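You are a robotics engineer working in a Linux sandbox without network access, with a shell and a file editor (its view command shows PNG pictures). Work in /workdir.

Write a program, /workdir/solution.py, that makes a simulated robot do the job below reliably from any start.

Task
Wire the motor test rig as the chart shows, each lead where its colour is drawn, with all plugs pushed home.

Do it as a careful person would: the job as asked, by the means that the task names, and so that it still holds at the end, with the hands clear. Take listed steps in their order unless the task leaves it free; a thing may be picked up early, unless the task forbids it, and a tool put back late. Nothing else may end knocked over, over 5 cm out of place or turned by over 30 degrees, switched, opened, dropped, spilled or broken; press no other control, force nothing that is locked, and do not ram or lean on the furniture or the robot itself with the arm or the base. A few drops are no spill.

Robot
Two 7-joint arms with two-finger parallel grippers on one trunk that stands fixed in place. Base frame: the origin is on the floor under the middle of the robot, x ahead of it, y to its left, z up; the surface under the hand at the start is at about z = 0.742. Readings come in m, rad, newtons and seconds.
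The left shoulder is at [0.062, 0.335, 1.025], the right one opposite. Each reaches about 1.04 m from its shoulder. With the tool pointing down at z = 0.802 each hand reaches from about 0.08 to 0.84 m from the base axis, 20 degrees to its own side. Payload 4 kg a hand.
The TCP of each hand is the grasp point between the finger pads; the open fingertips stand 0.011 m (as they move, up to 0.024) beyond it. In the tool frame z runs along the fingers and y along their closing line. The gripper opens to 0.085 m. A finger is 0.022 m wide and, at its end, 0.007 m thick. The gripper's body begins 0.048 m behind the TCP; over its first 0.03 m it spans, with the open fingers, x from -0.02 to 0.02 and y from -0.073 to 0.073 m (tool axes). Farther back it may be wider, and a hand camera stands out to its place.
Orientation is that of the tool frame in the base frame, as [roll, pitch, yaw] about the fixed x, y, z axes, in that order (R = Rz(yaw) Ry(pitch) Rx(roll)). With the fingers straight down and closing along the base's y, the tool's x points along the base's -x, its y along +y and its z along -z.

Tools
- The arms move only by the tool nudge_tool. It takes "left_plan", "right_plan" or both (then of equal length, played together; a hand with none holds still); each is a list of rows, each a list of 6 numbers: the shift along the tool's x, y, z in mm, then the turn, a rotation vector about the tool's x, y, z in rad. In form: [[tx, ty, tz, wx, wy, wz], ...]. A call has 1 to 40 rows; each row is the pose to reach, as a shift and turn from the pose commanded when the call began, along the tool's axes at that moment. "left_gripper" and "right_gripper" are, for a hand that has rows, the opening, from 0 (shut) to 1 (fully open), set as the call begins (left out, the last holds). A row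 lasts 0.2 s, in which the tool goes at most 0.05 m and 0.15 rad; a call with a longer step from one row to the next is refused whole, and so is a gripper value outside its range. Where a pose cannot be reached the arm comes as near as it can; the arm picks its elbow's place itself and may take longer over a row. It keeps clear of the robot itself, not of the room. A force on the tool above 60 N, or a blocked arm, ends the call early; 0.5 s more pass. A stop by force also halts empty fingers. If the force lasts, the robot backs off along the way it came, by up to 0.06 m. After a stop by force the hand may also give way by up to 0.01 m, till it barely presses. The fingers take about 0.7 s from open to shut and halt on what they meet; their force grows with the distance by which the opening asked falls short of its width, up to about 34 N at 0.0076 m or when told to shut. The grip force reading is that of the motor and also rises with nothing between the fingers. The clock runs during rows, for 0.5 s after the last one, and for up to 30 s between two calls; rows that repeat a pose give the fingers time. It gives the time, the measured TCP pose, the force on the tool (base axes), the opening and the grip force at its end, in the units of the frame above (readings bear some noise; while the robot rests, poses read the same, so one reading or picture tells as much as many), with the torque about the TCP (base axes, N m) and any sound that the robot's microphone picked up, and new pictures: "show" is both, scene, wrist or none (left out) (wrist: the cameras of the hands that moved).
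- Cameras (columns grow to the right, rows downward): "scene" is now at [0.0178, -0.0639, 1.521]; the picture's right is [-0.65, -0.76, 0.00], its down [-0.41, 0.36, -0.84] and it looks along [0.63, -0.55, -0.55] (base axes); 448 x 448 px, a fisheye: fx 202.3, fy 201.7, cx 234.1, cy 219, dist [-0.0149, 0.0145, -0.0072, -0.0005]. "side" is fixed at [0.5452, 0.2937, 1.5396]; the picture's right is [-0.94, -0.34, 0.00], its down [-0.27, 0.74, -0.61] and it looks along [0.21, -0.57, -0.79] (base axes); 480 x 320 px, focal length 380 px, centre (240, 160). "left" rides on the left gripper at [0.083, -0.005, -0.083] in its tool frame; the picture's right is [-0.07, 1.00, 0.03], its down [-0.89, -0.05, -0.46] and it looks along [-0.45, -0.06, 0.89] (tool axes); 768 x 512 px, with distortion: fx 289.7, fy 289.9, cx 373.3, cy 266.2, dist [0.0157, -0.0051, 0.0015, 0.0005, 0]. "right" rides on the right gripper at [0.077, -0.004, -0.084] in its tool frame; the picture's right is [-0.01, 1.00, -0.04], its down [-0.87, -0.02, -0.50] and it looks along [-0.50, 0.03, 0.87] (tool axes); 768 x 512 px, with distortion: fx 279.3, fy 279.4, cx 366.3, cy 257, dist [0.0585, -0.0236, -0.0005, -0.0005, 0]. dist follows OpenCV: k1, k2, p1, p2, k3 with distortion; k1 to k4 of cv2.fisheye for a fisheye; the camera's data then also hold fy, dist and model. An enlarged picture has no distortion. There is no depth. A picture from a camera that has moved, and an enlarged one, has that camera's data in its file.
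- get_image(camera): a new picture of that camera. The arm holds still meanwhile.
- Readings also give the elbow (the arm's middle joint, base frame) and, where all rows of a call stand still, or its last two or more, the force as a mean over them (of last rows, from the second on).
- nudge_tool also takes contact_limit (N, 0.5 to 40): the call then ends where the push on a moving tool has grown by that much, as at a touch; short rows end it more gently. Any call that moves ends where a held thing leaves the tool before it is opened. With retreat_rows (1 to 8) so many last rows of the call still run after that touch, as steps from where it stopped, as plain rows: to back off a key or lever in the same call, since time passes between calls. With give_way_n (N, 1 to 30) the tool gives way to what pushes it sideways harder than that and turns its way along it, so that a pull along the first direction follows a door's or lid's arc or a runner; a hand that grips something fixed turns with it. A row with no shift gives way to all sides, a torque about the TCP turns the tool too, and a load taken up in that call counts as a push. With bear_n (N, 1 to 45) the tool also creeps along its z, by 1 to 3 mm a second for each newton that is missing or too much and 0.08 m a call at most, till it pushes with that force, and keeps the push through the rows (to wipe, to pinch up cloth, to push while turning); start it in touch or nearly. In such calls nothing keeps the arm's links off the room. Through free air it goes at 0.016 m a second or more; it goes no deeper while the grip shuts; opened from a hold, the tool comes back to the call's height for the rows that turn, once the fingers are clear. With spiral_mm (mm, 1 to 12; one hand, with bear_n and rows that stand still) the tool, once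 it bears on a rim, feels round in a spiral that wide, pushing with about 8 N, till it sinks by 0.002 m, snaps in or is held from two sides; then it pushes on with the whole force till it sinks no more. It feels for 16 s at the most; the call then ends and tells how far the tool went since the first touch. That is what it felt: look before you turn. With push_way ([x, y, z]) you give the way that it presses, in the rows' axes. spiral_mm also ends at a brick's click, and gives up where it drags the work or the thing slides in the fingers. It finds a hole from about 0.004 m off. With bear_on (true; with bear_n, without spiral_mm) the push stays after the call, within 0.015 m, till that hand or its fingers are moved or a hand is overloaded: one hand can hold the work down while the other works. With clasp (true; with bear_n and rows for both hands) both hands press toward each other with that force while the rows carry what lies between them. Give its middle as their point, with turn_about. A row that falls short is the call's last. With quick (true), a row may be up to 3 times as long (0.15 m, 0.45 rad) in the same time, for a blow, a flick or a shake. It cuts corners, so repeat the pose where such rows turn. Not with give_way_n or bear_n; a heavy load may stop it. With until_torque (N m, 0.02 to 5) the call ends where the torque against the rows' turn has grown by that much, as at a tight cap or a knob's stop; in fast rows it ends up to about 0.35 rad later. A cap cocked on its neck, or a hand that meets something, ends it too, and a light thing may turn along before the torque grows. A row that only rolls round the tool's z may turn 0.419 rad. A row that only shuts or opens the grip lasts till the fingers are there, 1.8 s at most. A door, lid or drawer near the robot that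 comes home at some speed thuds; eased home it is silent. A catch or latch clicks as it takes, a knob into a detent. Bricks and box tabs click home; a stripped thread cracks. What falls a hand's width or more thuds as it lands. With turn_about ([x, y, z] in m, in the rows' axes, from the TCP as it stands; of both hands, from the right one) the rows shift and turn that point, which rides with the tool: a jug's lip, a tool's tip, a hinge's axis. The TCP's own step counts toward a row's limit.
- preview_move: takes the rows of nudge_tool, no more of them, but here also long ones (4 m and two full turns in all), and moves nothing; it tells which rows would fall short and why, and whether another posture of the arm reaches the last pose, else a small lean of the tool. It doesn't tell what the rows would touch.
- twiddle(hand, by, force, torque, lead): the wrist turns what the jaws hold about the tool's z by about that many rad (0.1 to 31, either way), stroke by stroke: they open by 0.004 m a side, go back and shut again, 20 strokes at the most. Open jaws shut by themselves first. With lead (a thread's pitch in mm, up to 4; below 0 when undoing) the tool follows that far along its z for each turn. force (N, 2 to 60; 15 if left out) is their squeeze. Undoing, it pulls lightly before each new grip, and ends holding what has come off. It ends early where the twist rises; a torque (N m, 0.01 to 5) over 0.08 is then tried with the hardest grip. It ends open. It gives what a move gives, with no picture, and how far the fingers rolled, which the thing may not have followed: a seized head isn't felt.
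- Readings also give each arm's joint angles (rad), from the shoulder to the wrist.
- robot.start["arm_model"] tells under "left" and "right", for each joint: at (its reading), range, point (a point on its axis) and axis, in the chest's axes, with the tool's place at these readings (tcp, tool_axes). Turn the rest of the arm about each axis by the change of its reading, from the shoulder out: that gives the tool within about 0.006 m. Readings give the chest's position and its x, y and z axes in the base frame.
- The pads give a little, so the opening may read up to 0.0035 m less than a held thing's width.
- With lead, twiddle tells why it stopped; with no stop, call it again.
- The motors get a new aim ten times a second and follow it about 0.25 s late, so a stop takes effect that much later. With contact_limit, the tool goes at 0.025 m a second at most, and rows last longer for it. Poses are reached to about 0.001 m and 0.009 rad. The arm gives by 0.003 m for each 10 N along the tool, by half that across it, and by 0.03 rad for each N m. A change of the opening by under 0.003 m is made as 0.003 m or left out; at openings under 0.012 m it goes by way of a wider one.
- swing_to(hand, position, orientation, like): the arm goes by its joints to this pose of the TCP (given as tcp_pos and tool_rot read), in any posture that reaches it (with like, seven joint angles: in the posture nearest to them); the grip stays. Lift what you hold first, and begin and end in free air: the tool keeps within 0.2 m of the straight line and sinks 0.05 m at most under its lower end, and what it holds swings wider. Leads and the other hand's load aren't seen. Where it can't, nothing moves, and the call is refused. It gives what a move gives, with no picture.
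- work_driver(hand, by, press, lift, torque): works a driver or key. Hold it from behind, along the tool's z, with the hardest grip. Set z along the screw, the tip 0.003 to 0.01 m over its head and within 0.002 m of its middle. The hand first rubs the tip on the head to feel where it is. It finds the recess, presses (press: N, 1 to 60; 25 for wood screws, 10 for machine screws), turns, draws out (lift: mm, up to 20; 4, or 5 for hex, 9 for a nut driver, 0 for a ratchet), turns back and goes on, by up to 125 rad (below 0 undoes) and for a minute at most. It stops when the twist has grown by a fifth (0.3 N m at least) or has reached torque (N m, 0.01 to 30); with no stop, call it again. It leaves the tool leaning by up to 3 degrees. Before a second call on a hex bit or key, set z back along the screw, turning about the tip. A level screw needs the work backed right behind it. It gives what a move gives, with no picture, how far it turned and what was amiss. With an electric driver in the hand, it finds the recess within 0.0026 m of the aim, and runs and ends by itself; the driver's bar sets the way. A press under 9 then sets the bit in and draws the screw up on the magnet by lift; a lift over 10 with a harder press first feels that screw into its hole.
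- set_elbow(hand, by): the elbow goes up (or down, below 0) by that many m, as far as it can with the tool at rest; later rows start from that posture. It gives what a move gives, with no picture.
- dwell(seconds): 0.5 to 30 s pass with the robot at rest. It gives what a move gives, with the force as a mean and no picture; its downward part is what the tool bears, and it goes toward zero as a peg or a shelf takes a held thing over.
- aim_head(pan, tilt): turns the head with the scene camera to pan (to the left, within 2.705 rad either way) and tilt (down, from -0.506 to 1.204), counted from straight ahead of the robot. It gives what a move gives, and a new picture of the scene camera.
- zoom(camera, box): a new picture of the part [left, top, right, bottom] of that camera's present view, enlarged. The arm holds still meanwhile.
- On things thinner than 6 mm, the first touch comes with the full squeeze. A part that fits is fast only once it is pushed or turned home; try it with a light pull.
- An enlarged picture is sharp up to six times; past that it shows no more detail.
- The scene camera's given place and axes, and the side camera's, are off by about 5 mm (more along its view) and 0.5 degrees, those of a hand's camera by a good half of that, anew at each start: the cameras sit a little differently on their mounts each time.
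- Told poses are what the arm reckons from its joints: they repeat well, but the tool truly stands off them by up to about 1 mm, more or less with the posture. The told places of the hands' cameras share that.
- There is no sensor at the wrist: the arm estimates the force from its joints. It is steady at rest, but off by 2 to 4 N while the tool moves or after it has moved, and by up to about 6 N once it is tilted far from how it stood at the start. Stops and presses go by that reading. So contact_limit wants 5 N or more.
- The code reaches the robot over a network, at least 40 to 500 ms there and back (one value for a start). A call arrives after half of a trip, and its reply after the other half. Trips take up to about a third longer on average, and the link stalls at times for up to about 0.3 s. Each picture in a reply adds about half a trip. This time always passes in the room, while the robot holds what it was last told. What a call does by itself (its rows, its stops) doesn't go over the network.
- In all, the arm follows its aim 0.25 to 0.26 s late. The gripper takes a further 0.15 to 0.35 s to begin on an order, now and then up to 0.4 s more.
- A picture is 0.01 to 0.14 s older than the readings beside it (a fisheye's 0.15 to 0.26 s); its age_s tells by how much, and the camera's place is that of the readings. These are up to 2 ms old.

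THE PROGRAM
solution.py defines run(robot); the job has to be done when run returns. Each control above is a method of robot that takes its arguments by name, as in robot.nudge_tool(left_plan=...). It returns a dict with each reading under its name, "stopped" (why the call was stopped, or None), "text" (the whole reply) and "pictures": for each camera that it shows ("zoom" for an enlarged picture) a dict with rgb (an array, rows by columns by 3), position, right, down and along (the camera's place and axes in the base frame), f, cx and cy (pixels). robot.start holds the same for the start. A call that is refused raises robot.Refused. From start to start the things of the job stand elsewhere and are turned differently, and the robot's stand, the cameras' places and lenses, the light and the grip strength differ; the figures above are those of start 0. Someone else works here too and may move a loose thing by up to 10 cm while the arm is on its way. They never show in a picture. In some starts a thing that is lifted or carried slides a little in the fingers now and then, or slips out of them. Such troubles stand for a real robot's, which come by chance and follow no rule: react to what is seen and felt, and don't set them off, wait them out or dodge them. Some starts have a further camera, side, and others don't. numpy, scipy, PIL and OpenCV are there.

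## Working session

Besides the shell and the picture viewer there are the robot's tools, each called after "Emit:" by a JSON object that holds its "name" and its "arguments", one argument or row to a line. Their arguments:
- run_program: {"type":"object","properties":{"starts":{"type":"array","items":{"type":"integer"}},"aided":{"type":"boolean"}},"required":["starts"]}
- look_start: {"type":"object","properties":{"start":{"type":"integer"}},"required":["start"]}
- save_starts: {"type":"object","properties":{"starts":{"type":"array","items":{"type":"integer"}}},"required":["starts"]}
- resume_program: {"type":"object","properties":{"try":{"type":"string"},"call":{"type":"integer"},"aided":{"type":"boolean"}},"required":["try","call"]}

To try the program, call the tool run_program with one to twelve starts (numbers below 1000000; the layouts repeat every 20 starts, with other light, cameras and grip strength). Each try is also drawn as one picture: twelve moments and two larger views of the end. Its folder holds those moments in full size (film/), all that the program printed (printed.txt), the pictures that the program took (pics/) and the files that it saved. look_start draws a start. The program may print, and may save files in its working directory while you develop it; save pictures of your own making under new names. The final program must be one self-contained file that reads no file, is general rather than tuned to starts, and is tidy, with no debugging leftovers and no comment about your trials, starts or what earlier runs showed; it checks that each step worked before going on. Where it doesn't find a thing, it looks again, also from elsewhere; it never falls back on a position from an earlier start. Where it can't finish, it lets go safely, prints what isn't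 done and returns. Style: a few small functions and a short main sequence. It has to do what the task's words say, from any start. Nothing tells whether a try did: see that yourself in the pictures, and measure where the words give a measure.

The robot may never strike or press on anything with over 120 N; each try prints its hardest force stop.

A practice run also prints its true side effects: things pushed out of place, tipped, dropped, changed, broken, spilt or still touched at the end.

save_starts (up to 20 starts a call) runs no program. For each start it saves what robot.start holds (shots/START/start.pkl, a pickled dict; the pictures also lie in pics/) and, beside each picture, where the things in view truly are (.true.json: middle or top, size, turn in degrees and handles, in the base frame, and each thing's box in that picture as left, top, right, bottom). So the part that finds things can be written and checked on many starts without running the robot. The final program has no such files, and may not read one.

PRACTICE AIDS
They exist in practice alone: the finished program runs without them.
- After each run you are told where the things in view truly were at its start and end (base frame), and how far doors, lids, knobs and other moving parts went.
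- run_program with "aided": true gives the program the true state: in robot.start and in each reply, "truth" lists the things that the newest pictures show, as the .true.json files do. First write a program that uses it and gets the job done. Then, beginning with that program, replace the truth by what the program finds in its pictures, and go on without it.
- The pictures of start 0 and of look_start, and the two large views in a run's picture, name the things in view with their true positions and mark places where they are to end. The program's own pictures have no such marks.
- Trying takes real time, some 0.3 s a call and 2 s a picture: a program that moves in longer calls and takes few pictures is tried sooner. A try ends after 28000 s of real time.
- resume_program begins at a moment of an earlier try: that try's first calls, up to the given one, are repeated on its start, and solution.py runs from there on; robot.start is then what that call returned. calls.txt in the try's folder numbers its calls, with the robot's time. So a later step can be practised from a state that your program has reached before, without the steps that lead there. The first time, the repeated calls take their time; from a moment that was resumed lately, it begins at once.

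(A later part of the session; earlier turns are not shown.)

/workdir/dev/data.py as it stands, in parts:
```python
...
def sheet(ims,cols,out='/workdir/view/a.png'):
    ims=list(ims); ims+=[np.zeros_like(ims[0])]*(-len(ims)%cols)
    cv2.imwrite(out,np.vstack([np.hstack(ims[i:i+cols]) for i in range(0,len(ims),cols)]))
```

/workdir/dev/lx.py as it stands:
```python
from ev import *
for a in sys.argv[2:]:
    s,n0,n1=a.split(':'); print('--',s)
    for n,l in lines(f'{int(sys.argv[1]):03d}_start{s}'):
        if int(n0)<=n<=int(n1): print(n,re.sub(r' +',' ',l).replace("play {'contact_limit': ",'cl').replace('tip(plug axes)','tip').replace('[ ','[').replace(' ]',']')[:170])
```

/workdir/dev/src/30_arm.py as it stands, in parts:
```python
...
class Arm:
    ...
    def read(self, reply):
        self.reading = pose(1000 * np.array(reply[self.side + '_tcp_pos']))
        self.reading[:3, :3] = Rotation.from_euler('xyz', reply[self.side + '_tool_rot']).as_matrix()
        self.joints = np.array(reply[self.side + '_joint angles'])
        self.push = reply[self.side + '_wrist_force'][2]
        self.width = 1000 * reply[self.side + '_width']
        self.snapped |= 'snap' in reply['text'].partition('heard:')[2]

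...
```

```bash
cd /workdir && grep "PRESS\|SETBACK\|REJECT\|laid\|HOIST" runs/019_start108/log.txt | cut -c1-110; tail -25 runs/019_start101/log.txt | cut -c1-200
```

```text
[93 204s]  laid [-18.7 197.2   7.4] pin [-0.5  0.9  0. ]
[137 289s]  PRESS 2 0 h -0.0 True
[179 385s]  PRESS 1 0 h 0.3 True
[216 472s]  PRESS 4 0 h 0.2 False
[244 532s]  laid [ 56.9 187.3   8.2] pin [-1.   0.3  0.1]
[285 620s]  PRESS 0 0 h 0.3 True
[326 692s]  PRESS 5 0 h 1.0 True
[366 762s]  PRESS 3 0 h -0.0 True
[388 803s]  laid [-50.  178.8   8.6] pin [ 0.6  0.8 -0. ]
[409 840s]  laid [269.  171.4   8.6] pin [-0.2  1.   0. ]
[448 917s]  PRESS 8 0 h 0.1 True
[491 996s]  PRESS 6 0 h 0.4 True
[535 1080s]  PRESS 9 0 h 0.9 True
[555 1116s] SETBACK the hand was held up on its way < wire_all wire attempt advance lay_down travel
[592 1177s] SETBACK the plug has slipped < wire_all wire attempt advance insert see_in_hand
[594 1182s] SETBACK the hand was held up on its way < wire_all wire attempt advance lay_down travel
[607 1208s]  PRESS 7 None h -12.9 False
[640 1277s] SETBACK the plug has slipped < wire_all wire attempt advance insert see_in_hand
[644 1290s] SETBACK the hand was held up on its way < wire_all wire attempt advance lay_down travel
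[657 1318s]  PRESS 7 None h -12.9 False
[696 1395s] SETBACK the plug has slipped < wire_all wire attempt advance insert see_in_hand
[698 1399s] SETBACK the hand was held up on its way < wire_all wire attempt advance lay_down travel
[708 1419s]  PRESS 7 None h -12.8 False
[742 1480s] SETBACK the fingers missed the plug < <genexpr> wire_all wire attempt advance pick
[763 1517s]  laid [ 57.7 179.1   8.5] pin [-0.4  0.9  0. ]
[780 1548s] SETBACK the plug has slipped < wire_all wire attempt advance insert see_in_hand
[786 1559s]  laid [ 82.1 175.1  14. ] pin [-0.5  0.9  0. ]
[791 1570s]  PRESS 7 None h -13.0 False
[817 1624s] SETBACK the plug has slipped < wire_all wire attempt advance insert see_in_hand
[826 1645s]  laid [130.3 175.   17.4] pin [-0.2  1.  -0. ]
[833 1663s]  PRESS 7 None h -12.8 False
[836 1672s]  REJECT 9
[855 1728s] SETBACK the hand was held up on its way < wire_all wire attempt advance hoist travel
[863 1754s]  laid [ 52.6 179.   22.3] pin [-0.8  0.4 -0.5]
[867 1764s]  PRESS 9 None h -12.4 False
[917 1854s]  PRESS 7 0 h 0.5 True
[977 1982s] SETBACK the hand was held up on its way < wire_all wire attempt advance lay_down travel
[997 2017s] SETBACK something is in the way of the fingers < <genexpr> wire_all wire attempt advance pick
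[1017 2051s] SETBACK the hand was held up on its way < wire_all wire attempt advance lay_down travel
[1068 2146s] SETBACK the hand was held up on its way < wire_all wire attempt advance lay_down travel
[1124 2247s] SETBACK the hand was held up on its way < wire_all wire attempt advance lay_down travel
[1129 2256s]  PRESS 0 0 h 0.0 False
[1133 2262s]  PRESS 1 0 h 0.1 False
[1137 2268s]  PRESS 2 0 h 0.0 False
[1141 2274s]  PRESS 3 0 h 0.2 False
[1145 2281s]  PRESS 4 0 h 0.1 False
[1149 2286s]  PRESS 5 0 h 0.9 False
[1153 2291s]  PRESS 6 0 h 0.2 False
[1157 2296s]  PRESS 7 0 h 0.7 False
[1161 2302s]  PRESS 8 0 h 0.3 False
[1165 2307s]  PRESS 9 None h -13.7 False
[1206 2394s] SETBACK the hand was held up on its way < wire_all wire attempt advance lay_down travel
[1230 2434s] SETBACK the hand was held up on its way < wire_all wire attempt advance lay_down travel
[1253 2473s] SETBACK the plug has slipped < wire_all wire attempt advance insert see_in_hand
[1255 2476s] SETBACK the hand was held up on its way < wire_all wire attempt advance lay_down travel
[1265 2496s]  PRESS 9 None h -12.0 False
[1356 2672s] SETBACK the hand was held up on its way < wire_all wire attempt advance lay_down travel
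[1397 2741s] SETBACK something is in the way of the fingers < <genexpr> wire_all wire attempt advance pick
[1440 2818s] SETBACK the hand was held up on its way < wire_all wire attempt advance lay_down travel
[1445 2827s]  REJECT 7
[1469 2892s]  HOISTED
[1477 2922s]  laid [104.5 179.8  23.3] pin [ 0.5  0.6 -0.6]
[1482 2933s]  PRESS 7 None h -13.6 False
[1526 3020s]  PRESS 9 0 h 1.0 True
[1544 3051s] SETBACK the hand was held up on its way < wire_all wire attempt advance lay_down travel
[1585 3129s] SETBACK the hand was held up on its way < wire_all wire attempt advance lay_down travel
[1606 3175s] SETBACK something is in the way of the fingers < <genexpr> wire_all wire attempt advance pick
[1658 3275s] SETBACK something is in the way of the fingers < <genexpr> wire_all wire attempt advance pick
[1678 3312s] SETBACK the hand was held up on its way < wire_all wire attempt advance lay_down travel
[1810 3546s] SETBACK the fingers missed the plug < <genexpr> wire_all wire attempt advance pick
[1815 3556s]  PRESS 0 0 h 0.1 False
[1819 3562s]  PRESS 1 0 h 0.0 False
[1823 3568s]  PRESS 2 0 h 0.1 False
[1827 3574s]  PRESS 3 0 h 0.1 False
[1831 3579s]  PRESS 4 0 h 0.0 False
[1840 3591s]  PRESS 5 0 h 0.0 False
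[1844 3596s]  PRESS 6 0 h 0.7 False
[1848 3602s]  PRESS 7 None h -13.1 False
[1849 3602s] SETBACK end < _run_module_as_main _run_code <module> run attempt <lambda>
  File "solution.py", line 1158, in inspect
    matchers, found = self.scan(rough.pose[:3, 3], 62, self.open_colours())
                      ~~~~~~~~~^^^^^^^^^^^^^^^^^^^^^^^^^^^^^^^^^^^^^^^^^^^^
  File "solution.py", line 1302, in new
    r = old(*a, **k)
  File "solution.py", line 1138, in scan
    matchers = look_round(self.arm, target, radius)
  File "solution.py", line 722, in look_round
    return [Matcher(view, arm.grey, target) for view in views]
            ~~~~~~~^^^^^^^^^^^^^^^^^^^^^^^^
  File "solution.py", line 584, in __init__
    self.masks = colour_masks(cv2.GaussianBlur(view.rgb, None, 0.7), grey, 12 * self.scale)
                 ~~~~~~~~~~~~^^^^^^^^^^^^^^^^^^^^^^^^^^^^^^^^^^^^^^^^^^^^^^^^^^^^^^^^^^^^^^
  File "solution.py", line 539, in colour_masks
    curves = np.dstack([np.interp(range(256), (0, level, 255), (0, 1, 255 / grey.mean())) for level in grey])
                                                                                                       ^^^^
TypeError: 'NoneType' object is not iterable

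[672 1372s] SETBACK end < _run_module_as_main _run_code <module> run attempt <lambda>
[678 1382s]   play {}  OUT at [-223.7 -178.2  270.6] d [19.1  1.4  0.3] F [ 0.4 -0.7  0.1] w 85.3
[678 1382s]   swing [19.  3.] [ 0.3 -0.  -0.3  1.5  0.2 -1.4 -1.2] 
[679 1382s]   REFUSED swing_to it found no way there; nothing moved
[680 1383s]   play {}  OUT at [-230.8 -179.6  271.1] d [299.5  49.2   0.4] F [ 0.5  0.5 -0.2] w 85.3
[680 1383s]   swing [304.  39.] [ 0.4  0.4 -0.9  0.4 -0.5 -1.8 -0.3] 
[682 1394s] END real 1969 cpu 160
```

```bash
cd /workdir/dev && python3 lx.py 19 108:535:660 | cut -c1-230; python3 lx.py 19 108:917:1020 | cut -c1-230
```

```text
-- 108
535 cl8} TOUCH at [219.4 0.4 94.7] d [-0.6 0.4 13.9] F [2. -0.9 1.9] w 0.0
535 PRESS 9 0 h 0.9 True
542 scan [103. 88. 8.] blue 0.78
542 INSPECT right blue 0.78 at [112.6 92.8 6.8] pin [-0.9 0.5 -0.1] sl [-0.5 -0.9 -0.2] moved 10
542 plan 9.3 grasp 3.3 o56 sq0 slant -91.6 z [0.1 0. -1.] socket None None
552 picked w 47.2 miss [-1.1 0. -0.4] F [-0.9 -1. 0.1]
554 cl14} TOUCH at [66.3 166.1 81.9] d [7.3 -20.3 -3.1] F [1. -5.3 -0.6] w 47.2
555 SETBACK the hand was held up on its way < wire_all wire attempt advance lay_down travel
567 scan [113. 93. 7.] 
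573 SURVEY [204. 110. 0.] blue 0.34 [80 141 21]
579 scan [80. 141. 21.] blue 0.52
579 INSPECT right blue 0.52 at [80.1 140.9 20.6] pin [-0.1 0.8 -0.6] sl [-1. -0.1 0.1] moved 1
579 plan 4.6 grasp 2.5 o21 sq1 slant -58.6 z [0. -0.1 -1.] socket 7 [0.5 0.9]
583 swing [2. 0.] [-0.6 0.5 -0.7 1. 0.6 -1.2 -0.1] 
590 picked w 12.5 miss [0.8 0. -0.7] F [-1.2 -0.7 -0.1]
592 SETBACK the plug has slipped < wire_all wire attempt advance insert see_in_hand
593 cl14} TOUCH at [76.3 146.5 80.9] d [6.1 -9.3 -4.1] F [2.9 -5.6 0.4] w 12.0
594 SETBACK the hand was held up on its way < wire_all wire attempt advance lay_down travel
600 swing [2. 1.] [-0.3 0. -0.2 0.8 1.2 -0.5 -1.1] 
603 swing [1. 0.] [-0.4 0.1 -0.6 -0. 0.4 0.1 -0.3] 
607 PRESS 7 None h -12.9 False
613 swing [1. 0.] [0.9 -0.2 1.2 0. -1.2 0.5 1.2] 
617 scan [113. 0. 40.] blue 0.24 | blue 0.12 | blue 0.07
624 scan [80. 141. 21.] blue 0.53 | blue 0.09
624 INSPECT right blue 0.53 at [95.3 159. 6.8] pin [0.4 0.9 0.1] sl [-0.9 0.4 -0.2] moved 27
624 plan 2.7 grasp 1.1 o20 sq1 slant -83.7 z [0.2 0.1 -1.] socket 7 [0.8 0.6]
633 picked w 12.5 miss [1.3 0. 2.3] F [0.6 -2.7 -0.3]
635 in hand 0.15 d [-1. 0.6 -0.2] tip [0.6 4.6 0.7] slant -83.7 -91.1 w 12.5
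640 SETBACK the plug has slipped < wire_all wire attempt advance insert see_in_hand
643 cl14} TOUCH at [135.4 152.3 79.2] d [-5.6 -11.8 -5.8] F [-1.1 -6.3 -0.6] w 12.5
644 SETBACK the hand was held up on its way < wire_all wire attempt advance lay_down travel
650 swing [3. 1.] [-0.5 -0.1 -0.5 1.1 -1. -0.3 1.7] 
653 swing [1. 0.] [0.4 0.1 0.7 0. -0.4 0.1 0.4] 
657 PRESS 7 None h -12.9 False
-- 108
917 cl8} TOUCH at [112.3 0.3 94.3] d [-0.7 0.3 13.5] F [0.8 -1.5 0.3] w 0.0
917 PRESS 7 0 h 0.5 True
924 scan [113. 0. 40.] 
928 swing [2. 0.] [-1.2 -0. -1.4 -0. 1. -0.5 -1.] 
932 scan [220. 0. 40.] 
933 swing [1. 0.] [-0.6 -0. -0.5 0.9 1.8 -1. -1.4] 
936 swing [2. 0.] [0.4 0.2 0.9 0. -0.6 0.4 0.3] 
942 SURVEY [198. 110. 0.] 
945 swing [1. 0.] [-0.9 -0.1 -1.1 -0. -0.1 -0.3 0.2] 
949 SURVEY [198. 20. 0.] 
950 swing [0. 0.] [0.8 0.4 1.2 1. -0.8 1. 0.4] 
957 swing [1. 0.] [0.4 0.1 0.6 0. -0.6 -0.1 0.5] 
959 SURVEY [-52. 110. 0.] blue 0.39 [51 115 16]
965 scan [51. 115. 16.] blue 0.72
965 INSPECT right blue 0.72 at [51.1 115.3 15.7] pin [-0.9 0.1 0.4] sl [0.3 0.8 0.6] moved 0
965 plan 7.1 grasp 1.6 o33 sq0 slant -107.6 z [-0.1 0.2 -1.] socket None None
974 picked w 21.6 miss [0.4 0. -1.] F [-0.8 -0.5 0.]
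976 cl14} TOUCH at [42.7 129.1 104.5] d [55. -53.3 19.5] F [5.3 -6.3 0.1] w 21.1
977 SETBACK the hand was held up on its way < wire_all wire attempt advance lay_down travel
989 scan [51. 115. 16.] blue 0.44
989 INSPECT right blue 0.44 at [50.1 118.9 16.4] pin [-0.9 -0.2 0.4] sl [0.1 0.8 0.6] moved 4
989 plan 7.8 grasp 3.0 o25 sq1 slant -81.6 z [-0.5 -0.1 -0.8] socket 9 [-0.5 -0.9]
990 swing [4. 1.] [-0. 0. -0. 0. -0. -0. 0.] 
997 cl8} TOUCH at [70.8 122.4 43.9] d [-0.1 -1.3 16.6] F [0.8 -1.9 0.1] w 24.8
997 SETBACK something is in the way of the fingers < <genexpr> wire_all wire attempt advance pick
1005 scan [50. 119. 16.] blue 0.39
1005 INSPECT right blue 0.39 at [49.1 115.7 13.2] pin [-1. -0.2 0.1] sl [-0. 0.7 0.7] moved 5
1005 plan 8.8 grasp 2.9 o30 sq0 slant -117.5 z [0.3 -0. -0.9] socket None None
1014 picked w 12.5 miss [-1.3 0. -0.1] F [-4.2 -7. -0.3]
1016 cl14} TOUCH at [47.3 125.4 105.3] d [48.1 -54. 20.3] F [6.3 -6.3 -0.1] w 12.0
1017 SETBACK the hand was held up on its way < wire_all wire attempt advance lay_down travel
```

```bash
cd /workdir/dev && cat vw.py; ls ../runs/019_start108; ls ../runs/019_start108/film; ls ../runs/019_start108/pics | head -5; ls ../runs/019_start108/pics | wc -l
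```

```text
# show views of the events at/after given calls: run start:n[:view] ...
from ev import *
T=[]
for a in sys.argv[2:]:
    s,n,*k=a.split(':')
    e=next(e for e in events(f'{int(sys.argv[1]):03d}_start{s}') if e['n']>=int(n) and e['views'])
    for i in (map(int,k[0]) if k else range(len(e['views']))):
        im=bgr(unpack(e['views'][i]).rgb); im=cv2.resize(im,(600,400),interpolation=cv2.INTER_AREA); cv2.putText(im,f"{s} {e['n']} {e['kind']}",(4,16),0,0.5,(255,0,255),2); T.append(im)
sheet(T,min(3,len(T)))
calls.txt
ev.pkl
film
film.png
log.txt
pics
printed.txt
solution.py
00_0s.png
01_55s.png
02_185s.png
03_295s.png
04_591s.png
05_907s.png
06_1240s.png
07_1525s.png
08_2086s.png
09_2570s.png
10_3333s.png
11_3618s.png
000_left.json
000_left.png
000_right.json
000_right.png
000_scene.json
816
```

```bash
cd /workdir/dev && python3 vw.py 19 108:542:01 108:573:01 108:579:0 108:635 108:959:01 108:965:0
```

```text
(no output)
```

View /workdir/dev/view/a.png

```text
The path /workdir/dev/view/a.png does not exist. Please provide a valid path.
```

```bash
cd /workdir; ls view; grep -n "def sheet" -A8 dev/*.py | head -30
```

```text
a.png
b.png
dev/data.py:29:def sheet(ims,cols,out='/workdir/view/a.png'):
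dev/data.py-30-    ims=list(ims); ims+=[np.zeros_like(ims[0])]*(-len(ims)%cols)
dev/data.py-31-    cv2.imwrite(out,np.vstack([np.hstack(ims[i:i+cols]) for i in range(0,len(ims),cols)]))
```

View /workdir/view/a.png

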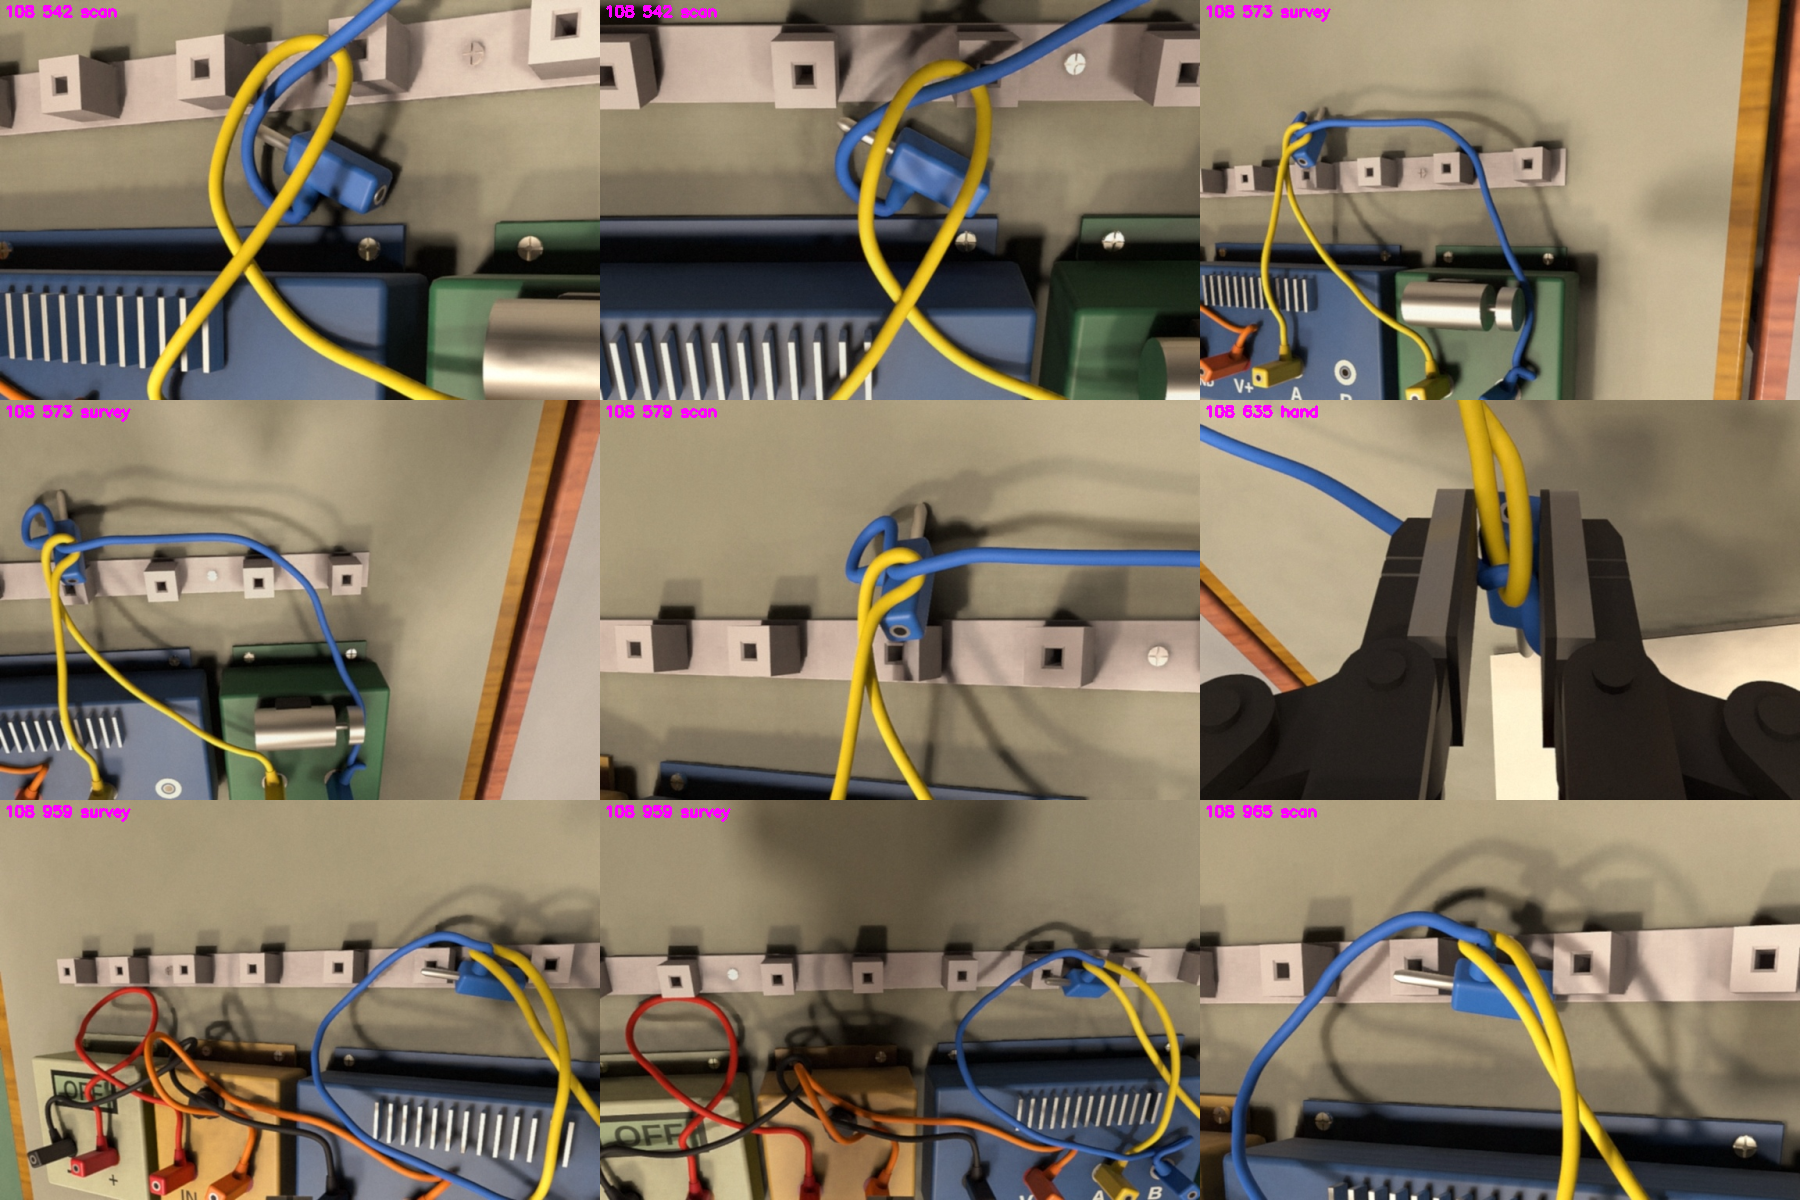

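```bash
cd /workdir/dev && python3 lx.py 19 108:720:745 | cut -c1-230; grep -n "^ *73[6-9]\|^ *74[0]" ../runs/019_start108/calls.txt | cut -c1-400; grep -c "calibrated" ../runs/019_*/log.txt; grep "passed its limit\|STOPPED\|blocked" ../runs/019_*/log.txt | cut -c1-220; grep "has slipped" ../runs/019_*/log.txt | cut -c1-60
```

```text
-- 108
725 SURVEY [178. 110. 0.] blue 0.69 [124 153 6]
731 scan [124. 153. 6.] blue 0.67
731 INSPECT right blue 0.67 at [124.3 153.1 7.4] pin [-0.6 0.8 -0.1] sl [-0.8 -0.6 0.] moved 2
731 plan 4.6 grasp 2.0 o57 sq0 slant 57.7 z [0.1 0. -1.] socket None None
737 cl8} TOUCH at [123.8 165.2 30.1] d [0.6 -0.2 4.9] F [1.8 -2.7 2.3] w 57.3
738 play {} the force on the tool passed its limit at 182 N (the readings are from after the at [118.6 166.8 37.] d [-5.3 1.7 6.9] F [0.9 -1.9 3.6] w 0.0
742 SETBACK the fingers missed the plug < <genexpr> wire_all wire attempt advance pick
736:736 1469.7 s nudge_tool
737:737 1472.3 s nudge_tool
738:738 1473.8 s nudge_tool
739:739 1475.7 s nudge_tool
740:740 1477.1 s nudge_tool
../runs/019_start100/log.txt:1
../runs/019_start101/log.txt:1
../runs/019_start103/log.txt:1
../runs/019_start104/log.txt:1
../runs/019_start105/log.txt:1
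../runs/019_start106/log.txt:1
../runs/019_start107/log.txt:1
../runs/019_start108/log.txt:1
../runs/019_start112/log.txt:1
../runs/019_start113/log.txt:2
../runs/019_start118/log.txt:1
../runs/019_start119/log.txt:1
../runs/019_start100/log.txt:[330 769s]   play {'contact_limit': 40} the arm was blocked  at [-179.6   -0.2   80.4] d [  0.4   0.1 -43.6] F [-0.4  3.1 -4.1] w 12.0
../runs/019_start100/log.txt:[1103 2376s]   play {'contact_limit': 40} the arm was blocked  at [-15.5   9.3  85.4] d [  0.1  -2.2 -38.3] F [-0.4  3.7 -6.1] w 16.8
../runs/019_start107/log.txt:[963 2040s]   play {} the force on the tool passed its limit at 60 N (the readings are from after the   at [-75.2  -0.8  93.9] d [-3.2  2.6 19.3] F [ 0.7 -2.3 -0.4] w 0.0
../runs/019_start107/log.txt:[1006 2128s]   play {} the force on the tool passed its limit at 60 N (the readings are from after the   at [-180.3    0.2   93.9] d [-0.9  3.1 14.6] F [ 0.3 -1.1  0.8] w 0.0
../runs/019_start107/log.txt:[1246 2610s]   play {} the force on the tool passed its limit at 60 N (the readings are from after the   at [112.9  -0.6  93.8] d [-1.3  4.  19.3] F [ 0.2 -1.8 -0.2] w 0.0
../runs/019_start108/log.txt:[738 1474s]   play {} the force on the tool passed its limit at 182 N (the readings are from after the  at [118.6 166.8  37. ] d [-5.3  1.7  6.9] F [ 0.9 -1.9  3.6] w 0.0
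../runs/019_start113/log.txt:[599 1364s]   play {} the force on the tool passed its limit at 81 N (the readings are from after the   at [-12.   -0.1  96.1] d [ 1.3  3.8 18.8] F [0.8 1.4 2.1] w 0.0
../runs/019_start113/log.txt:[953 2143s]   play {} the force on the tool passed its limit at 60 N (the readings are from after the   at [-114.8    0.7   97.3] d [ 0.5  4.4 19. ] F [-0.4  0.8  4.1] w 0.0
../runs/019_start118/log.txt:[820 1727s]   play {} the force on the tool passed its limit at 60 N (the readings are from after the   at [112.8   0.1  93.9] d [-1.6  4.2 18.5] F [-1.   0.2  2.3] w 0.0
../runs/019_start103/log.txt:[511 1040s] SETBACK the plug ha
../runs/019_start108/log.txt:[592 1177s] SETBACK the plug ha
../runs/019_start108/log.txt:[640 1277s] SETBACK the plug ha
../runs/019_start108/log.txt:[696 1395s] SETBACK the plug ha
../runs/019_start108/log.txt:[780 1548s] SETBACK the plug ha
../runs/019_start108/log.txt:[817 1624s] SETBACK the plug ha
../runs/019_start108/log.txt:[1253 2473s] SETBACK the plug h
../runs/019_start112/log.txt:[147 343s] SETBACK the plug has
../runs/019_start112/log.txt:[783 1757s] SETBACK the plug ha
../runs/019_start112/log.txt:[814 1826s] SETBACK the plug ha
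```

```bash
cd /workdir/dev && ls ../runs/019_start112/pics | sed -n '100,106p'; grep -n zoom ../runs/019_start112/calls.txt | sed -n '45,50p'; cat > pc.py <<'E'
# pictures taken at given calls: run start:n ...
from ev import *
import glob
T=[]
for a in sys.argv[2:]:
    s,n=a.split(':'); d=f'/workdir/runs/{int(sys.argv[1]):03d}_start{s}'
    z=[int(l.split()[0]) for l in open(d+'/calls.txt') if 'zoom' in l]
    fs=sorted(glob.glob(d+'/pics/*zoom*.png'),key=lambda f:int(f.split('/')[-1].split('_')[0]))
    i=max(i for i,c in enumerate(z) if c<=int(n))
    if i>=len(fs): print('missing',a,len(fs),len(z)); continue
    im=cv2.resize(cv2.imread(fs[i]),(600,400),interpolation=cv2.INTER_AREA); cv2.putText(im,a,(4,16),0,0.5,(255,0,255),2); T.append(im)
sheet(T,min(3,len(T)))
E
python3 pc.py 19 103:511 108:592 108:640 108:696 108:780 108:817 112:147 112:783 112:814; python3 lx.py 19 103:495:515 112:135:150 112:770:790 112:800:820 | cut -c1-170
```

```text
256_zoom.png
258_zoom.json
258_zoom.png
268_zoom.json
268_zoom.png
273_zoom.json
273_zoom.png
218:218 523.2 s zoom
227:227 541.6 s zoom
232:232 556.2 s zoom
253:253 604.7 s zoom
255:255 608.1 s zoom
258:258 613.0 s zoom
-- 103
500 scan [107. 115. 8.] yellow 0.65 | yellow 0.09
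500 INSPECT right yellow 0.65 at [107.5 115.1 8.6] pin [-0.3 0.9 0.] sl [-0.9 -0.3 0.] moved 1
500 plan 3.5 grasp 2.2 o20 sq1 slant -82.4 z [-0.1 0.2 -1.] socket 8 [0.3 0.9]
509 picked w 12.2 miss [0.1 0. 0.8] F [2.9 -0.1 -0.8]
511 SETBACK the plug has slipped < wire_all wire attempt advance insert see_in_hand
-- 112
139 picked w 12.1 miss [0.1 0. -0.7] F [0.6 -0.2 -2.5]
141 in hand 0.14 d [-0.6 0.2 -1.4] tip [0.9 3.7 -0.2] slant -64.6 -68.6 w 12.1
142 swing [1. 0.] [1. -0.1 0.7 0.7 -0.5 -0.1 -0.2] hold
147 SETBACK the plug has slipped < wire_all wire attempt advance insert see_in_hand
150 cl8} TOUCH at [-143.7 162.2 39.] d [0.5 0.1 8.3] F [-1.1 2.3 0.9] w 12.1
-- 112
772 scan [159. 181. 8.] orange 0.87
772 INSPECT right orange 0.87 at [152.5 162. 5.5] pin [0.9 0.4 0.] sl [-0.4 0.9 0.] moved 20
772 plan 2.8 grasp 0.9 o20 sq1 slant -56.8 z [0.5 0.3 -0.8] socket 3 [0.5 0.9]
781 picked w 12.1 miss [-0.4 0. 0.8] F [0.1 0.4 -1.9]
783 SETBACK the plug has slipped < wire_all wire attempt advance insert see_in_hand
789 laid [135.3 174.9 9.6] pin [0.8 0.6 -0.1]
-- 112
803 scan [135. 175. 10.] orange 0.78
803 INSPECT right orange 0.78 at [136.6 174.3 6.1] pin [0.8 0.6 -0.] sl [-0.6 0.8 -0.1] moved 4
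803 plan 2.9 grasp 1.2 o20 sq1 slant -63.2 z [0.4 0.2 -0.9] socket 3 [0.5 0.9]
812 picked w 12.1 miss [-0.3 0. 0.6] F [0.6 -0.5 -0.9]
814 SETBACK the plug has slipped < wire_all wire attempt advance insert see_in_hand
820 laid [116.8 174.9 9.3] pin [0.5 0.9 -0.1]
```

View /workdir/view/a.png

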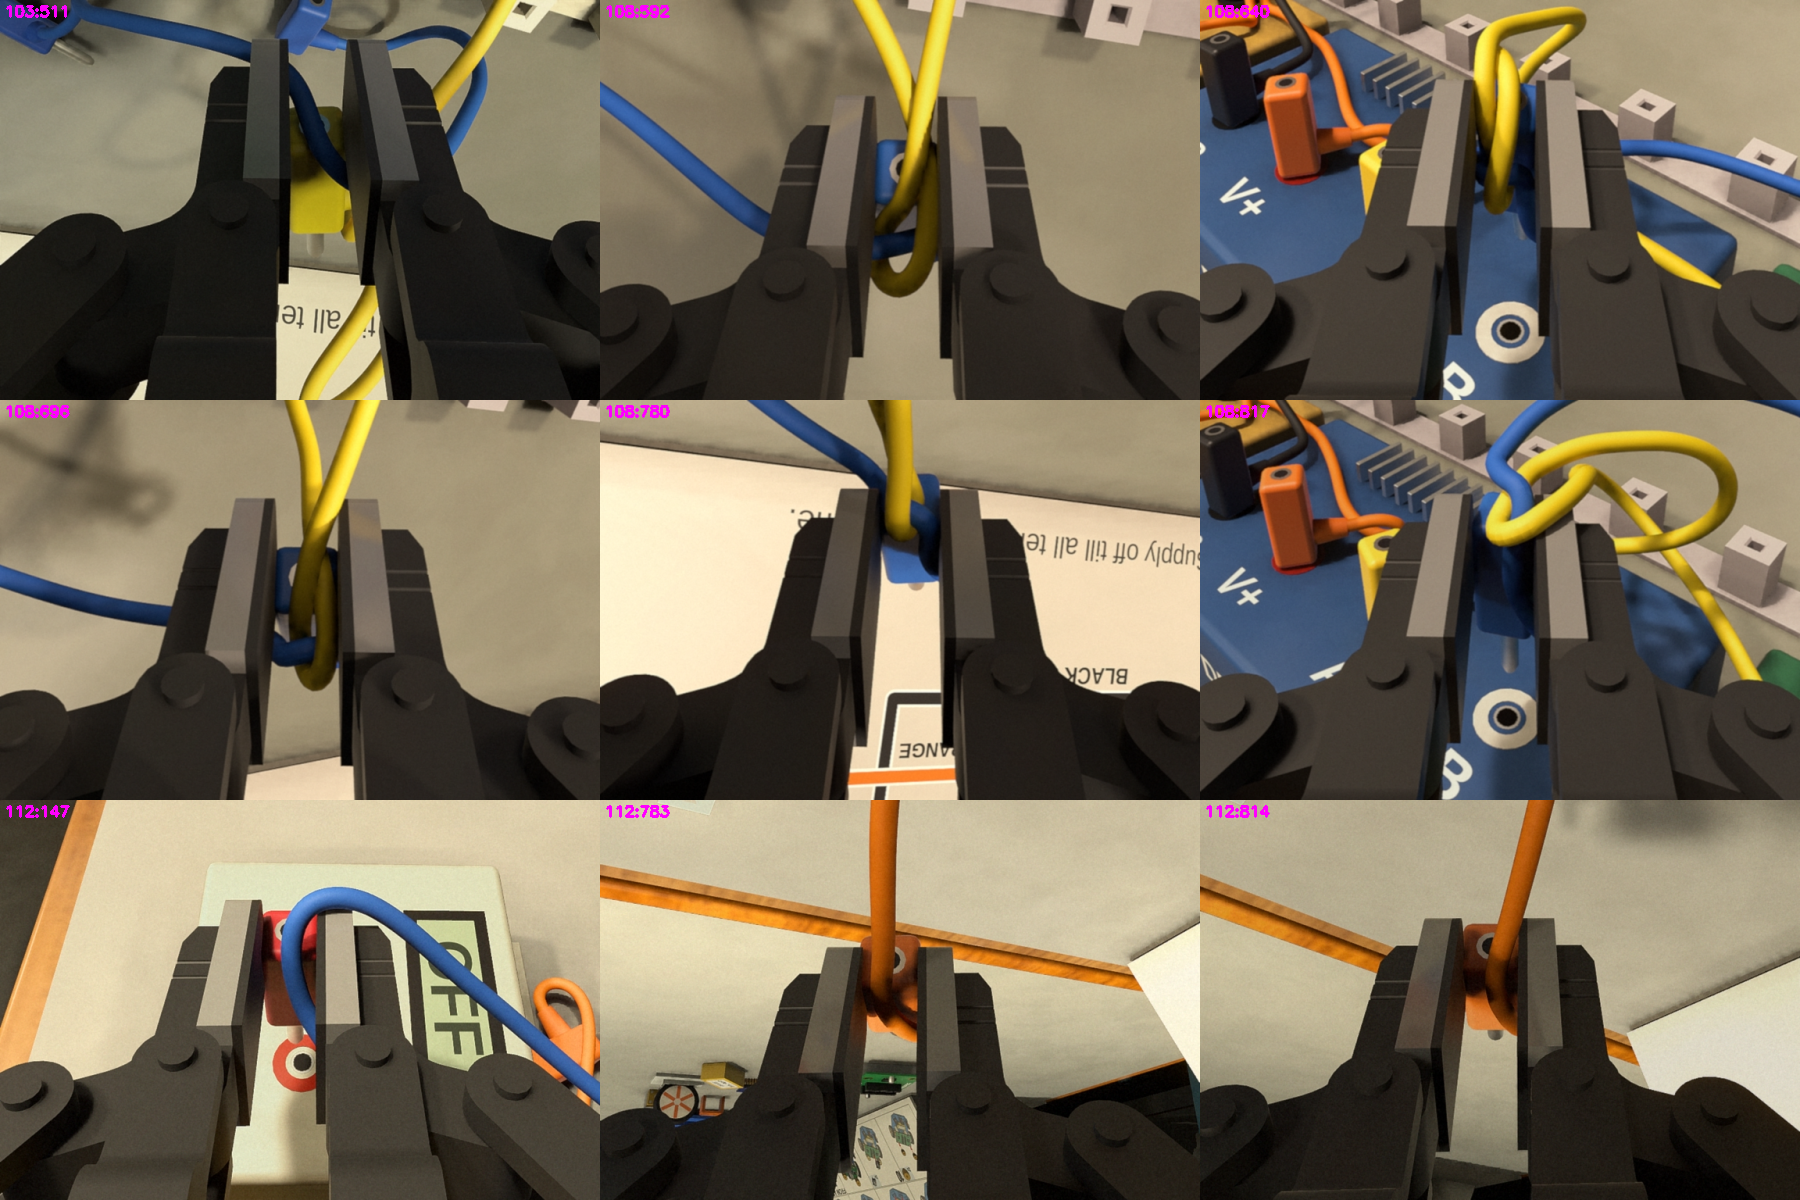

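```bash
cd /workdir && cat > /tmp/h.py <<'E'
import re,glob,numpy as np
R=[]
for f in sorted(glob.glob('runs/01[5-9]_*/log.txt')):
    L=open(f).read().split('\n')
    for i,l in enumerate(L):
        m=re.search(r'\[(\d+) .*in hand ([-\d.]+) d \[(.*?)\] tip.*?\[(.*?)\] slant ([-\d.]+) ([-\d.]+)',l)
        if m:
            nxt=next((x for x in L[i+1:i+14] if 'PRESS' in x or 'SETBACK' in x),'')
            sp=sum('spiral' in x for x in L[i+1:i+1+max(0,next((k for k,x in enumerate(L[i+1:i+14]) if 'PRESS' in x or 'SETBACK' in x),0))])
            R.append((float(m[2]),np.hypot(*np.array(m[4].split(),float)[:2]),f[5:17],m[1],m[5],m[6],sp,nxt[10:50]))
f=np.array([r[0] for r in R]); d=np.array([r[1] for r in R])
for a,b in ((0,.15),(.15,.2),(.2,.25),(.25,.3),(.3,.4),(.4,.5),(.5,.7),(.7,2)):
    k=(f>=a)&(f<b); print(a,b,k.sum(),np.round(np.percentile(d[k],[50,75,90,100]),1) if k.any() else '')
for r in sorted(R):
    if r[0]<0.3 and r[1]>1.5 or r[1]>4: print(round(r[0],2),round(r[1],1),*r[2:])
E
python3 /tmp/h.py
```

```text
0 0.15 3 [3.8 4.  4.  4.1]
0.15 0.2 2 [2.4 3.5 4.2 4.6]
0.2 0.25 3 [1.5 1.9 2.2 2.4]
0.25 0.3 4 [ 2.   5.2 10.7 14.3]
0.3 0.4 12 [ 1.1  1.6  3.  13.8]
0.4 0.5 47 [ 0.9  1.8  4.6 16.4]
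0.5 0.7 267 [ 0.8  1.4  2.8 18.4]
0.7 2 457 [ 0.7  1.3  2.4 18.8]
0.12 4.1 019_start112 190 -86.9 -92.8 0  SETBACK the pin did not find the socket
0.14 3.0 019_start108 812 -80.3 -89.1 0 ] SETBACK the plug has slipped < wire_al
0.14 3.8 019_start112 141 -64.6 -68.6 0  SETBACK the plug has slipped < wire_all
0.15 4.6 019_start108 635 -83.7 -91.1 0 ] SETBACK the plug has slipped < wire_al
0.23 2.4 015_start112 781 33.4 31.6 0 ]  PRESS 7 0 h -0.2 True
0.26 14.3 019_start112 183 -63.3 -86.9 0  SETBACK the pin did not find the socket
0.28 2.2 019_start112 850 -56.4 -59.1 1 ]  PRESS 3 0 h 0.4 True
0.29 1.8 017_start113 1295 -83.2 -80.7 0 s]  PRESS 6 None h -13.1 False
0.38 13.8 017_start118 922 -49.8 -34.3 2 ] SETBACK the pin did not find the socke
0.43 7.1 019_start100 215 -54.3 -45.6 2   PRESS 1 None h -12.7 False
0.44 10.7 019_start112 454 -76.7 -85.1 1 ]  PRESS 7 0 h 0.3 True
0.47 7.0 017_start107 743 -78.7 -69.7 1 ]  PRESS 0 0 h 0.2 True
0.47 10.6 017_start113 479 -52.2 -37.9 2 ] SETBACK the pin did not find the socke
0.47 16.4 017_start118 495 -58.7 -39.3 2 ] SETBACK the pin did not find the socke
0.5 6.2 019_start104 121 -85.8 -76.6 1   PRESS 4 0 h 0.4 True
0.5 13.3 019_start106 82 -88.4 -74.3 1   PRESS 9 0 h 0.6 True
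0.51 18.4 019_start113 1393 -77.2 -96.2 0 s] SETBACK the pin did not find the sock
0.52 5.8 019_start107 1227 -84.8 -78.7 1 s]  PRESS 7 0 h 0.1 True
0.57 5.5 017_start107 1605 -61.1 -69.7 0 s] SETBACK end < _run_module_as_main _ru
0.59 5.8 019_start100 282 -60.3 -52.4 1   PRESS 1 1.9 h 1.9 False
0.6 9.9 017_start107 124 -75.9 -90.7 0  SETBACK the pin did not find the socket
0.61 4.7 017_start118 489 -64.7 -58.7 2 ] SETBACK the pin did not find the socke
0.66 4.6 015_start119 122 -91.2 -97.4 0  SETBACK the pin did not find the socket
0.66 7.7 015_start105 463 -81.6 -94.6 0 ] SETBACK the plug has turned too far in
0.67 10.0 019_start104 517 -71.4 -91.8 1 ]  PRESS 7 0 h 0.2 True
0.68 8.7 015_start117 152 -68.1 -80.8 1   PRESS 4 0 h -0.0 True
0.68 9.8 019_start112 458 -85.1 -72.9 1 ]  PRESS 7 0 h 0.3 True
0.69 4.9 019_start107 94 -79.9 -76.0 1   PRESS 4 None h -13.4 False
0.69 9.4 019_start113 1100 -63.6 -51.7 0 s]  PRESS 1 0 h -0.0 True
0.69 11.6 015_start116 406 -80.1 -66.2 1   PRESS 2 None h -13.5 False
0.7 5.2 017_start113 994 -75.8 -83.8 0 
0.71 11.6 019_start104 126 -76.6 -63.8 1   PRESS 4 0 h 0.4 True
0.73 5.0 015_start105 364 -85.0 -77.9 0   PRESS 3 0 h -0.1 True
0.74 14.0 015_start105 608 -78.3 -65.8 1 ]  PRESS 2 0 h -0.2 True
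0.75 12.0 019_start105 242 -59.1 -41.0 2  SETBACK the pin did not find the socket
0.76 4.2 019_start101 364 -89.2 -84.0 0   PRESS 0 0 h 0.3 True
0.76 4.2 015_start107 671 -61.6 -67.6 2 ] SETBACK the pin did not find the socke
0.76 5.1 015_start101 846 -82.1 -68.3 1 ]  PRESS 9 0 h -0.1 True
0.77 9.7 015_start105 437 -89.8 -101.8 0 ] SETBACK the plug has turned too far in
0.81 4.5 019_start105 1146 -63.7 -58.6 1 s]  PRESS 9 0 h -0.1 True
0.81 4.6 015_start112 358 -62.4 -68.1 1   PRESS 3 0 h 1.1 True
0.82 16.9 017_start113 116 -59.9 -38.1 2  SETBACK the pin did not find the socket
0.83 11.8 019_start106 86 -74.3 -56.9 1   PRESS 9 0 h 0.6 True
0.83 12.3 019_start100 747 -54.4 -40.0 2 ] SETBACK the pin did not find the socke
0.85 4.5 017_start118 836 -77.1 -70.9 1 ]  PRESS 8 None h -13.3 False
0.85 18.8 017_start118 1247 -60.3 -36.8 2 s]  PRESS 5 None h -12.7 False
0.86 4.5 019_start103 959 -56.8 -49.6 0 
0.87 5.8 019_start105 679 -75.2 -81.1 2 ]  PRESS 5 0 h -0.1 True
0.87 8.9 019_start119 258 -58.0 -47.8 2  SETBACK the pin did not find the socket
0.87 10.0 019_start119 262 -47.8 -34.9 2  SETBACK the pin did not find the socket
0.88 4.6 019_start105 860 -63.6 -61.5 0 ] SETBACK the pin did not find the socke
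0.89 5.3 019_start107 1090 -85.3 -79.7 1 s]  PRESS 8 0 h 0.3 True
0.9 10.8 017_start107 1459 -49.4 -36.5 2 s]  PRESS 1 None h -13.3 False
0.9 13.4 019_start100 179 -54.7 -37.7 2   PRESS 1 None h -7.8 False
0.91 6.4 017_start118 351 -45.9 -37.7 1   PRESS 1 0 h -0.1 True
0.96 9.8 017_start104 1365 -47.6 -34.4 2 s] SETBACK the pin did not find the sock
1.08 5.1 015_start118 420 -55.0 -47.2 0  SETBACK the hand was held up on its way
```

```bash
cd /workdir/dev && python3 lx.py 19 105:230:246 100:735:752 119:250:270 113:355:367 113:1270:1282 113:1383:1394 | cut -c1-170; grep -c "did not find" ../runs/019_*/log.txt | tr '\n' ' '
```

```text
-- 105
231 scan [52. 181. 22.] yellow 0.89 | yellow 0.75
231 INSPECT right yellow 0.89 at [54.7 172.3 11.3] pin [0.5 0.8 -0.3] sl [-0.9 0.5 -0.3] moved 14
231 plan 1.9 grasp 0.8 o20 sq1 slant -59.1 z [0.3 0. -1.] socket 6 [0.2 1.]
240 picked w 11.9 miss [-0.4 0. -1.] F [0.2 -0.9 0.]
242 in hand 0.75 d [-0.3 0. 2.2] tip [0. -12. -0.3] slant -59.1 -41.0 w 11.9
246 in hand 0.64 d [0.5 0.1 1.2] tip [0.4 -2.2 0.6] slant -41.0 -39.1 w 11.9
-- 100
739 picked w 12.0 miss [-0.4 0. -0.9] F [-0.8 0.1 -1.4]
741 in hand 0.80 d [-0.9 0.4 -0.5] tip [0.1 2.5 0.3] slant -51.7 -54.4 w 12.0
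747 in hand 0.83 d [1. 0.1 4.4] tip [0. -12.3 0.7] slant -54.4 -40.0 w 12.0
749 cl7} TOUCH at [42. -0.4 97.9] d [0.7 0.1 12.9] F [1.1 -0.4 0.6] w 12.0
750 play {'bear_n': 16, 'spiral_mm': 3} at [44. -3.6 97.6] d [2. -3.2 -0.3] F [2.2 2.2 8.4] w 12.0
752 in hand 0.78 d [-0.2 0.2 0.1] tip [0.2 -0. 0.2] slant -40.0 -39.8 w 12.0
-- 119
256 picked w 12.0 miss [0.3 0. 0.3] F [2.8 1.6 -1.7]
258 in hand 0.87 d [2. 0.2 2.5] tip [0.2 -8.9 -0.9] slant -58.0 -47.8 w 12.0
262 in hand 0.87 d [1.6 0. 2.1] tip [0.6 -10. -0.6] slant -47.8 -34.9 w 12.0
264 cl7} TOUCH at [49. 0.7 98.] d [0.4 0.2 16.5] F [-1.2 1.4 2.9] w 12.0
265 play {'bear_n': 16, 'spiral_mm': 3} at [51. -1.6 97.8] d [1.9 -2.4 -0.2] F [1.3 6.5 7.3] w 12.0
267 in hand 0.96 d [-0.3 0.1 -0.] tip [0.1 0.2 0.2] slant -34.9 -34.9 w 12.0
269 cl7} TOUCH at [46.1 -3.8 97.8] d [-5.1 -7.5 11.] F [-0.4 3.2 2.8] w 12.0
270 play {'bear_n': 16, 'spiral_mm': 5} at [48.9 1.5 97.6] d [2.8 5.3 -0.2] F [-5. 3.4 6.5] w 12.0
-- 113
360 picked w 12.1 miss [-0.3 0. -0.7] F [1.3 0.3 -1.6]
362 in hand 0.54 d [-0.4 0.5 -0.1] tip [0.5 -0.3 0.4] slant -80.8 -79.9 w 12.1
366 in hand 0.60 d [0.3 -0.1 0.4] tip [-0.1 0.3 -0.3] slant -79.9 -81.4 w 12.1
367 SETBACK the pin did not find the socket < run <genexpr> wire_all wire attempt advance insert
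-- 113
1274 picked w 12.1 miss [0. 0. -0.5] F [1.5 -0.4 -1.3]
1276 in hand 0.66 d [0. 0.1 0.4] tip [0.1 0.1 -0.] slant -90.4 -91.1 w 12.1
1278 swing [0. 0.] [-0.3 0.2 -0.7 -0. 0.5 -0.4 -0.3] hold
1281 in hand 0.74 d [-0. -0.2 0.] tip [-0.2 0.9 -0.] slant -91.1 -92.6 w 12.1
1282 SETBACK the pin did not find the socket < run <genexpr> wire_all wire attempt advance insert
-- 113
1387 picked w 12.1 miss [0.3 0. -0.7] F [1.5 0.3 0.2]
1389 in hand 0.63 d [-0.4 0.3 -0.5] tip [-0.3 -0.3 0.2] slant -78.8 -77.2 w 12.1
1393 in hand 0.51 d [4.8 -0.3 -9.] tip [18.4 -1.2 -8.4] slant -77.2 -96.2 w 12.1
1394 SETBACK the pin did not find the socket < run <genexpr> wire_all wire attempt advance insert
../runs/019_start100/log.txt:1 ../runs/019_start101/log.txt:0 ../runs/019_start103/log.txt:0 ../runs/019_start104/log.txt:0 ../runs/019_start105/log.txt:2 ../runs/019_start106/log.txt:1 ../runs/019_start107/log.txt:0 ../runs/019_start108/log.txt:0 ../runs/019_start112/log.txt:1 ../runs/019_start113/log.txt:3 ../runs/019_start118/log.txt:0 ../runs/019_start119/log.txt:4 
```

```bash
cd /workdir/dev && cat t36.py | head -30; python3 vw.py 19 105:242 105:246 100:741 100:747 119:258 119:262
```

```text
# in-hand fits, old (magenta) against new (green), where they differ or are poor
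from ev import *
import types
R=[]
for r in runs(sys.argv[1]):
    W={n:float(l.split()[-1]) for n,l in lines(r) if l.startswith('in hand')}
    for e in events(r):
        if e['kind']!='hand': continue
        v=unpack(e['views'][-1]); P,c,f=e['plug']
        def picture(*a): u=unpack(e['views'][-1]); return u
        arm=types.SimpleNamespace(picture=picture,tool=np.eye(4),grey=e['grey'],width=W[e['n']])
        try: Q=see_in_hand(arm,e['held'],c)
        except Setback: Q=e['held']
        M=Matcher(v,e['grey'],P[:3,3]); d=np.linalg.norm(((carry(Q,TIP*Z)-carry(P,TIP*Z))@P[:3,:3])[0,:2]); fit=M.fits(Q[None],c,.5)[0]
        sl=lambda h:round(np.degrees(np.arctan2(h[0,2],h[2,2])))
        R.append((d,fit,crop(v,carry(Q,8*Z)[0],[Q,P][:1+(d>1)],f"{r[9:]} {e['n']} f{fit:.2f} {sl(e['held'])} {sl(P)} {sl(Q)} w{W[e['n']]:.0f}",200,30)))
print(len(R),np.percentile([q[0] for q in R],[50,90,95,99]),np.percentile([q[1] for q in R],[1,5,10,50]))
R.sort(key=lambda q:-q[0]); sheet([q[2] for q in R[:16]+sorted(R[16:],key=lambda q:q[1])[:16]],8)
```

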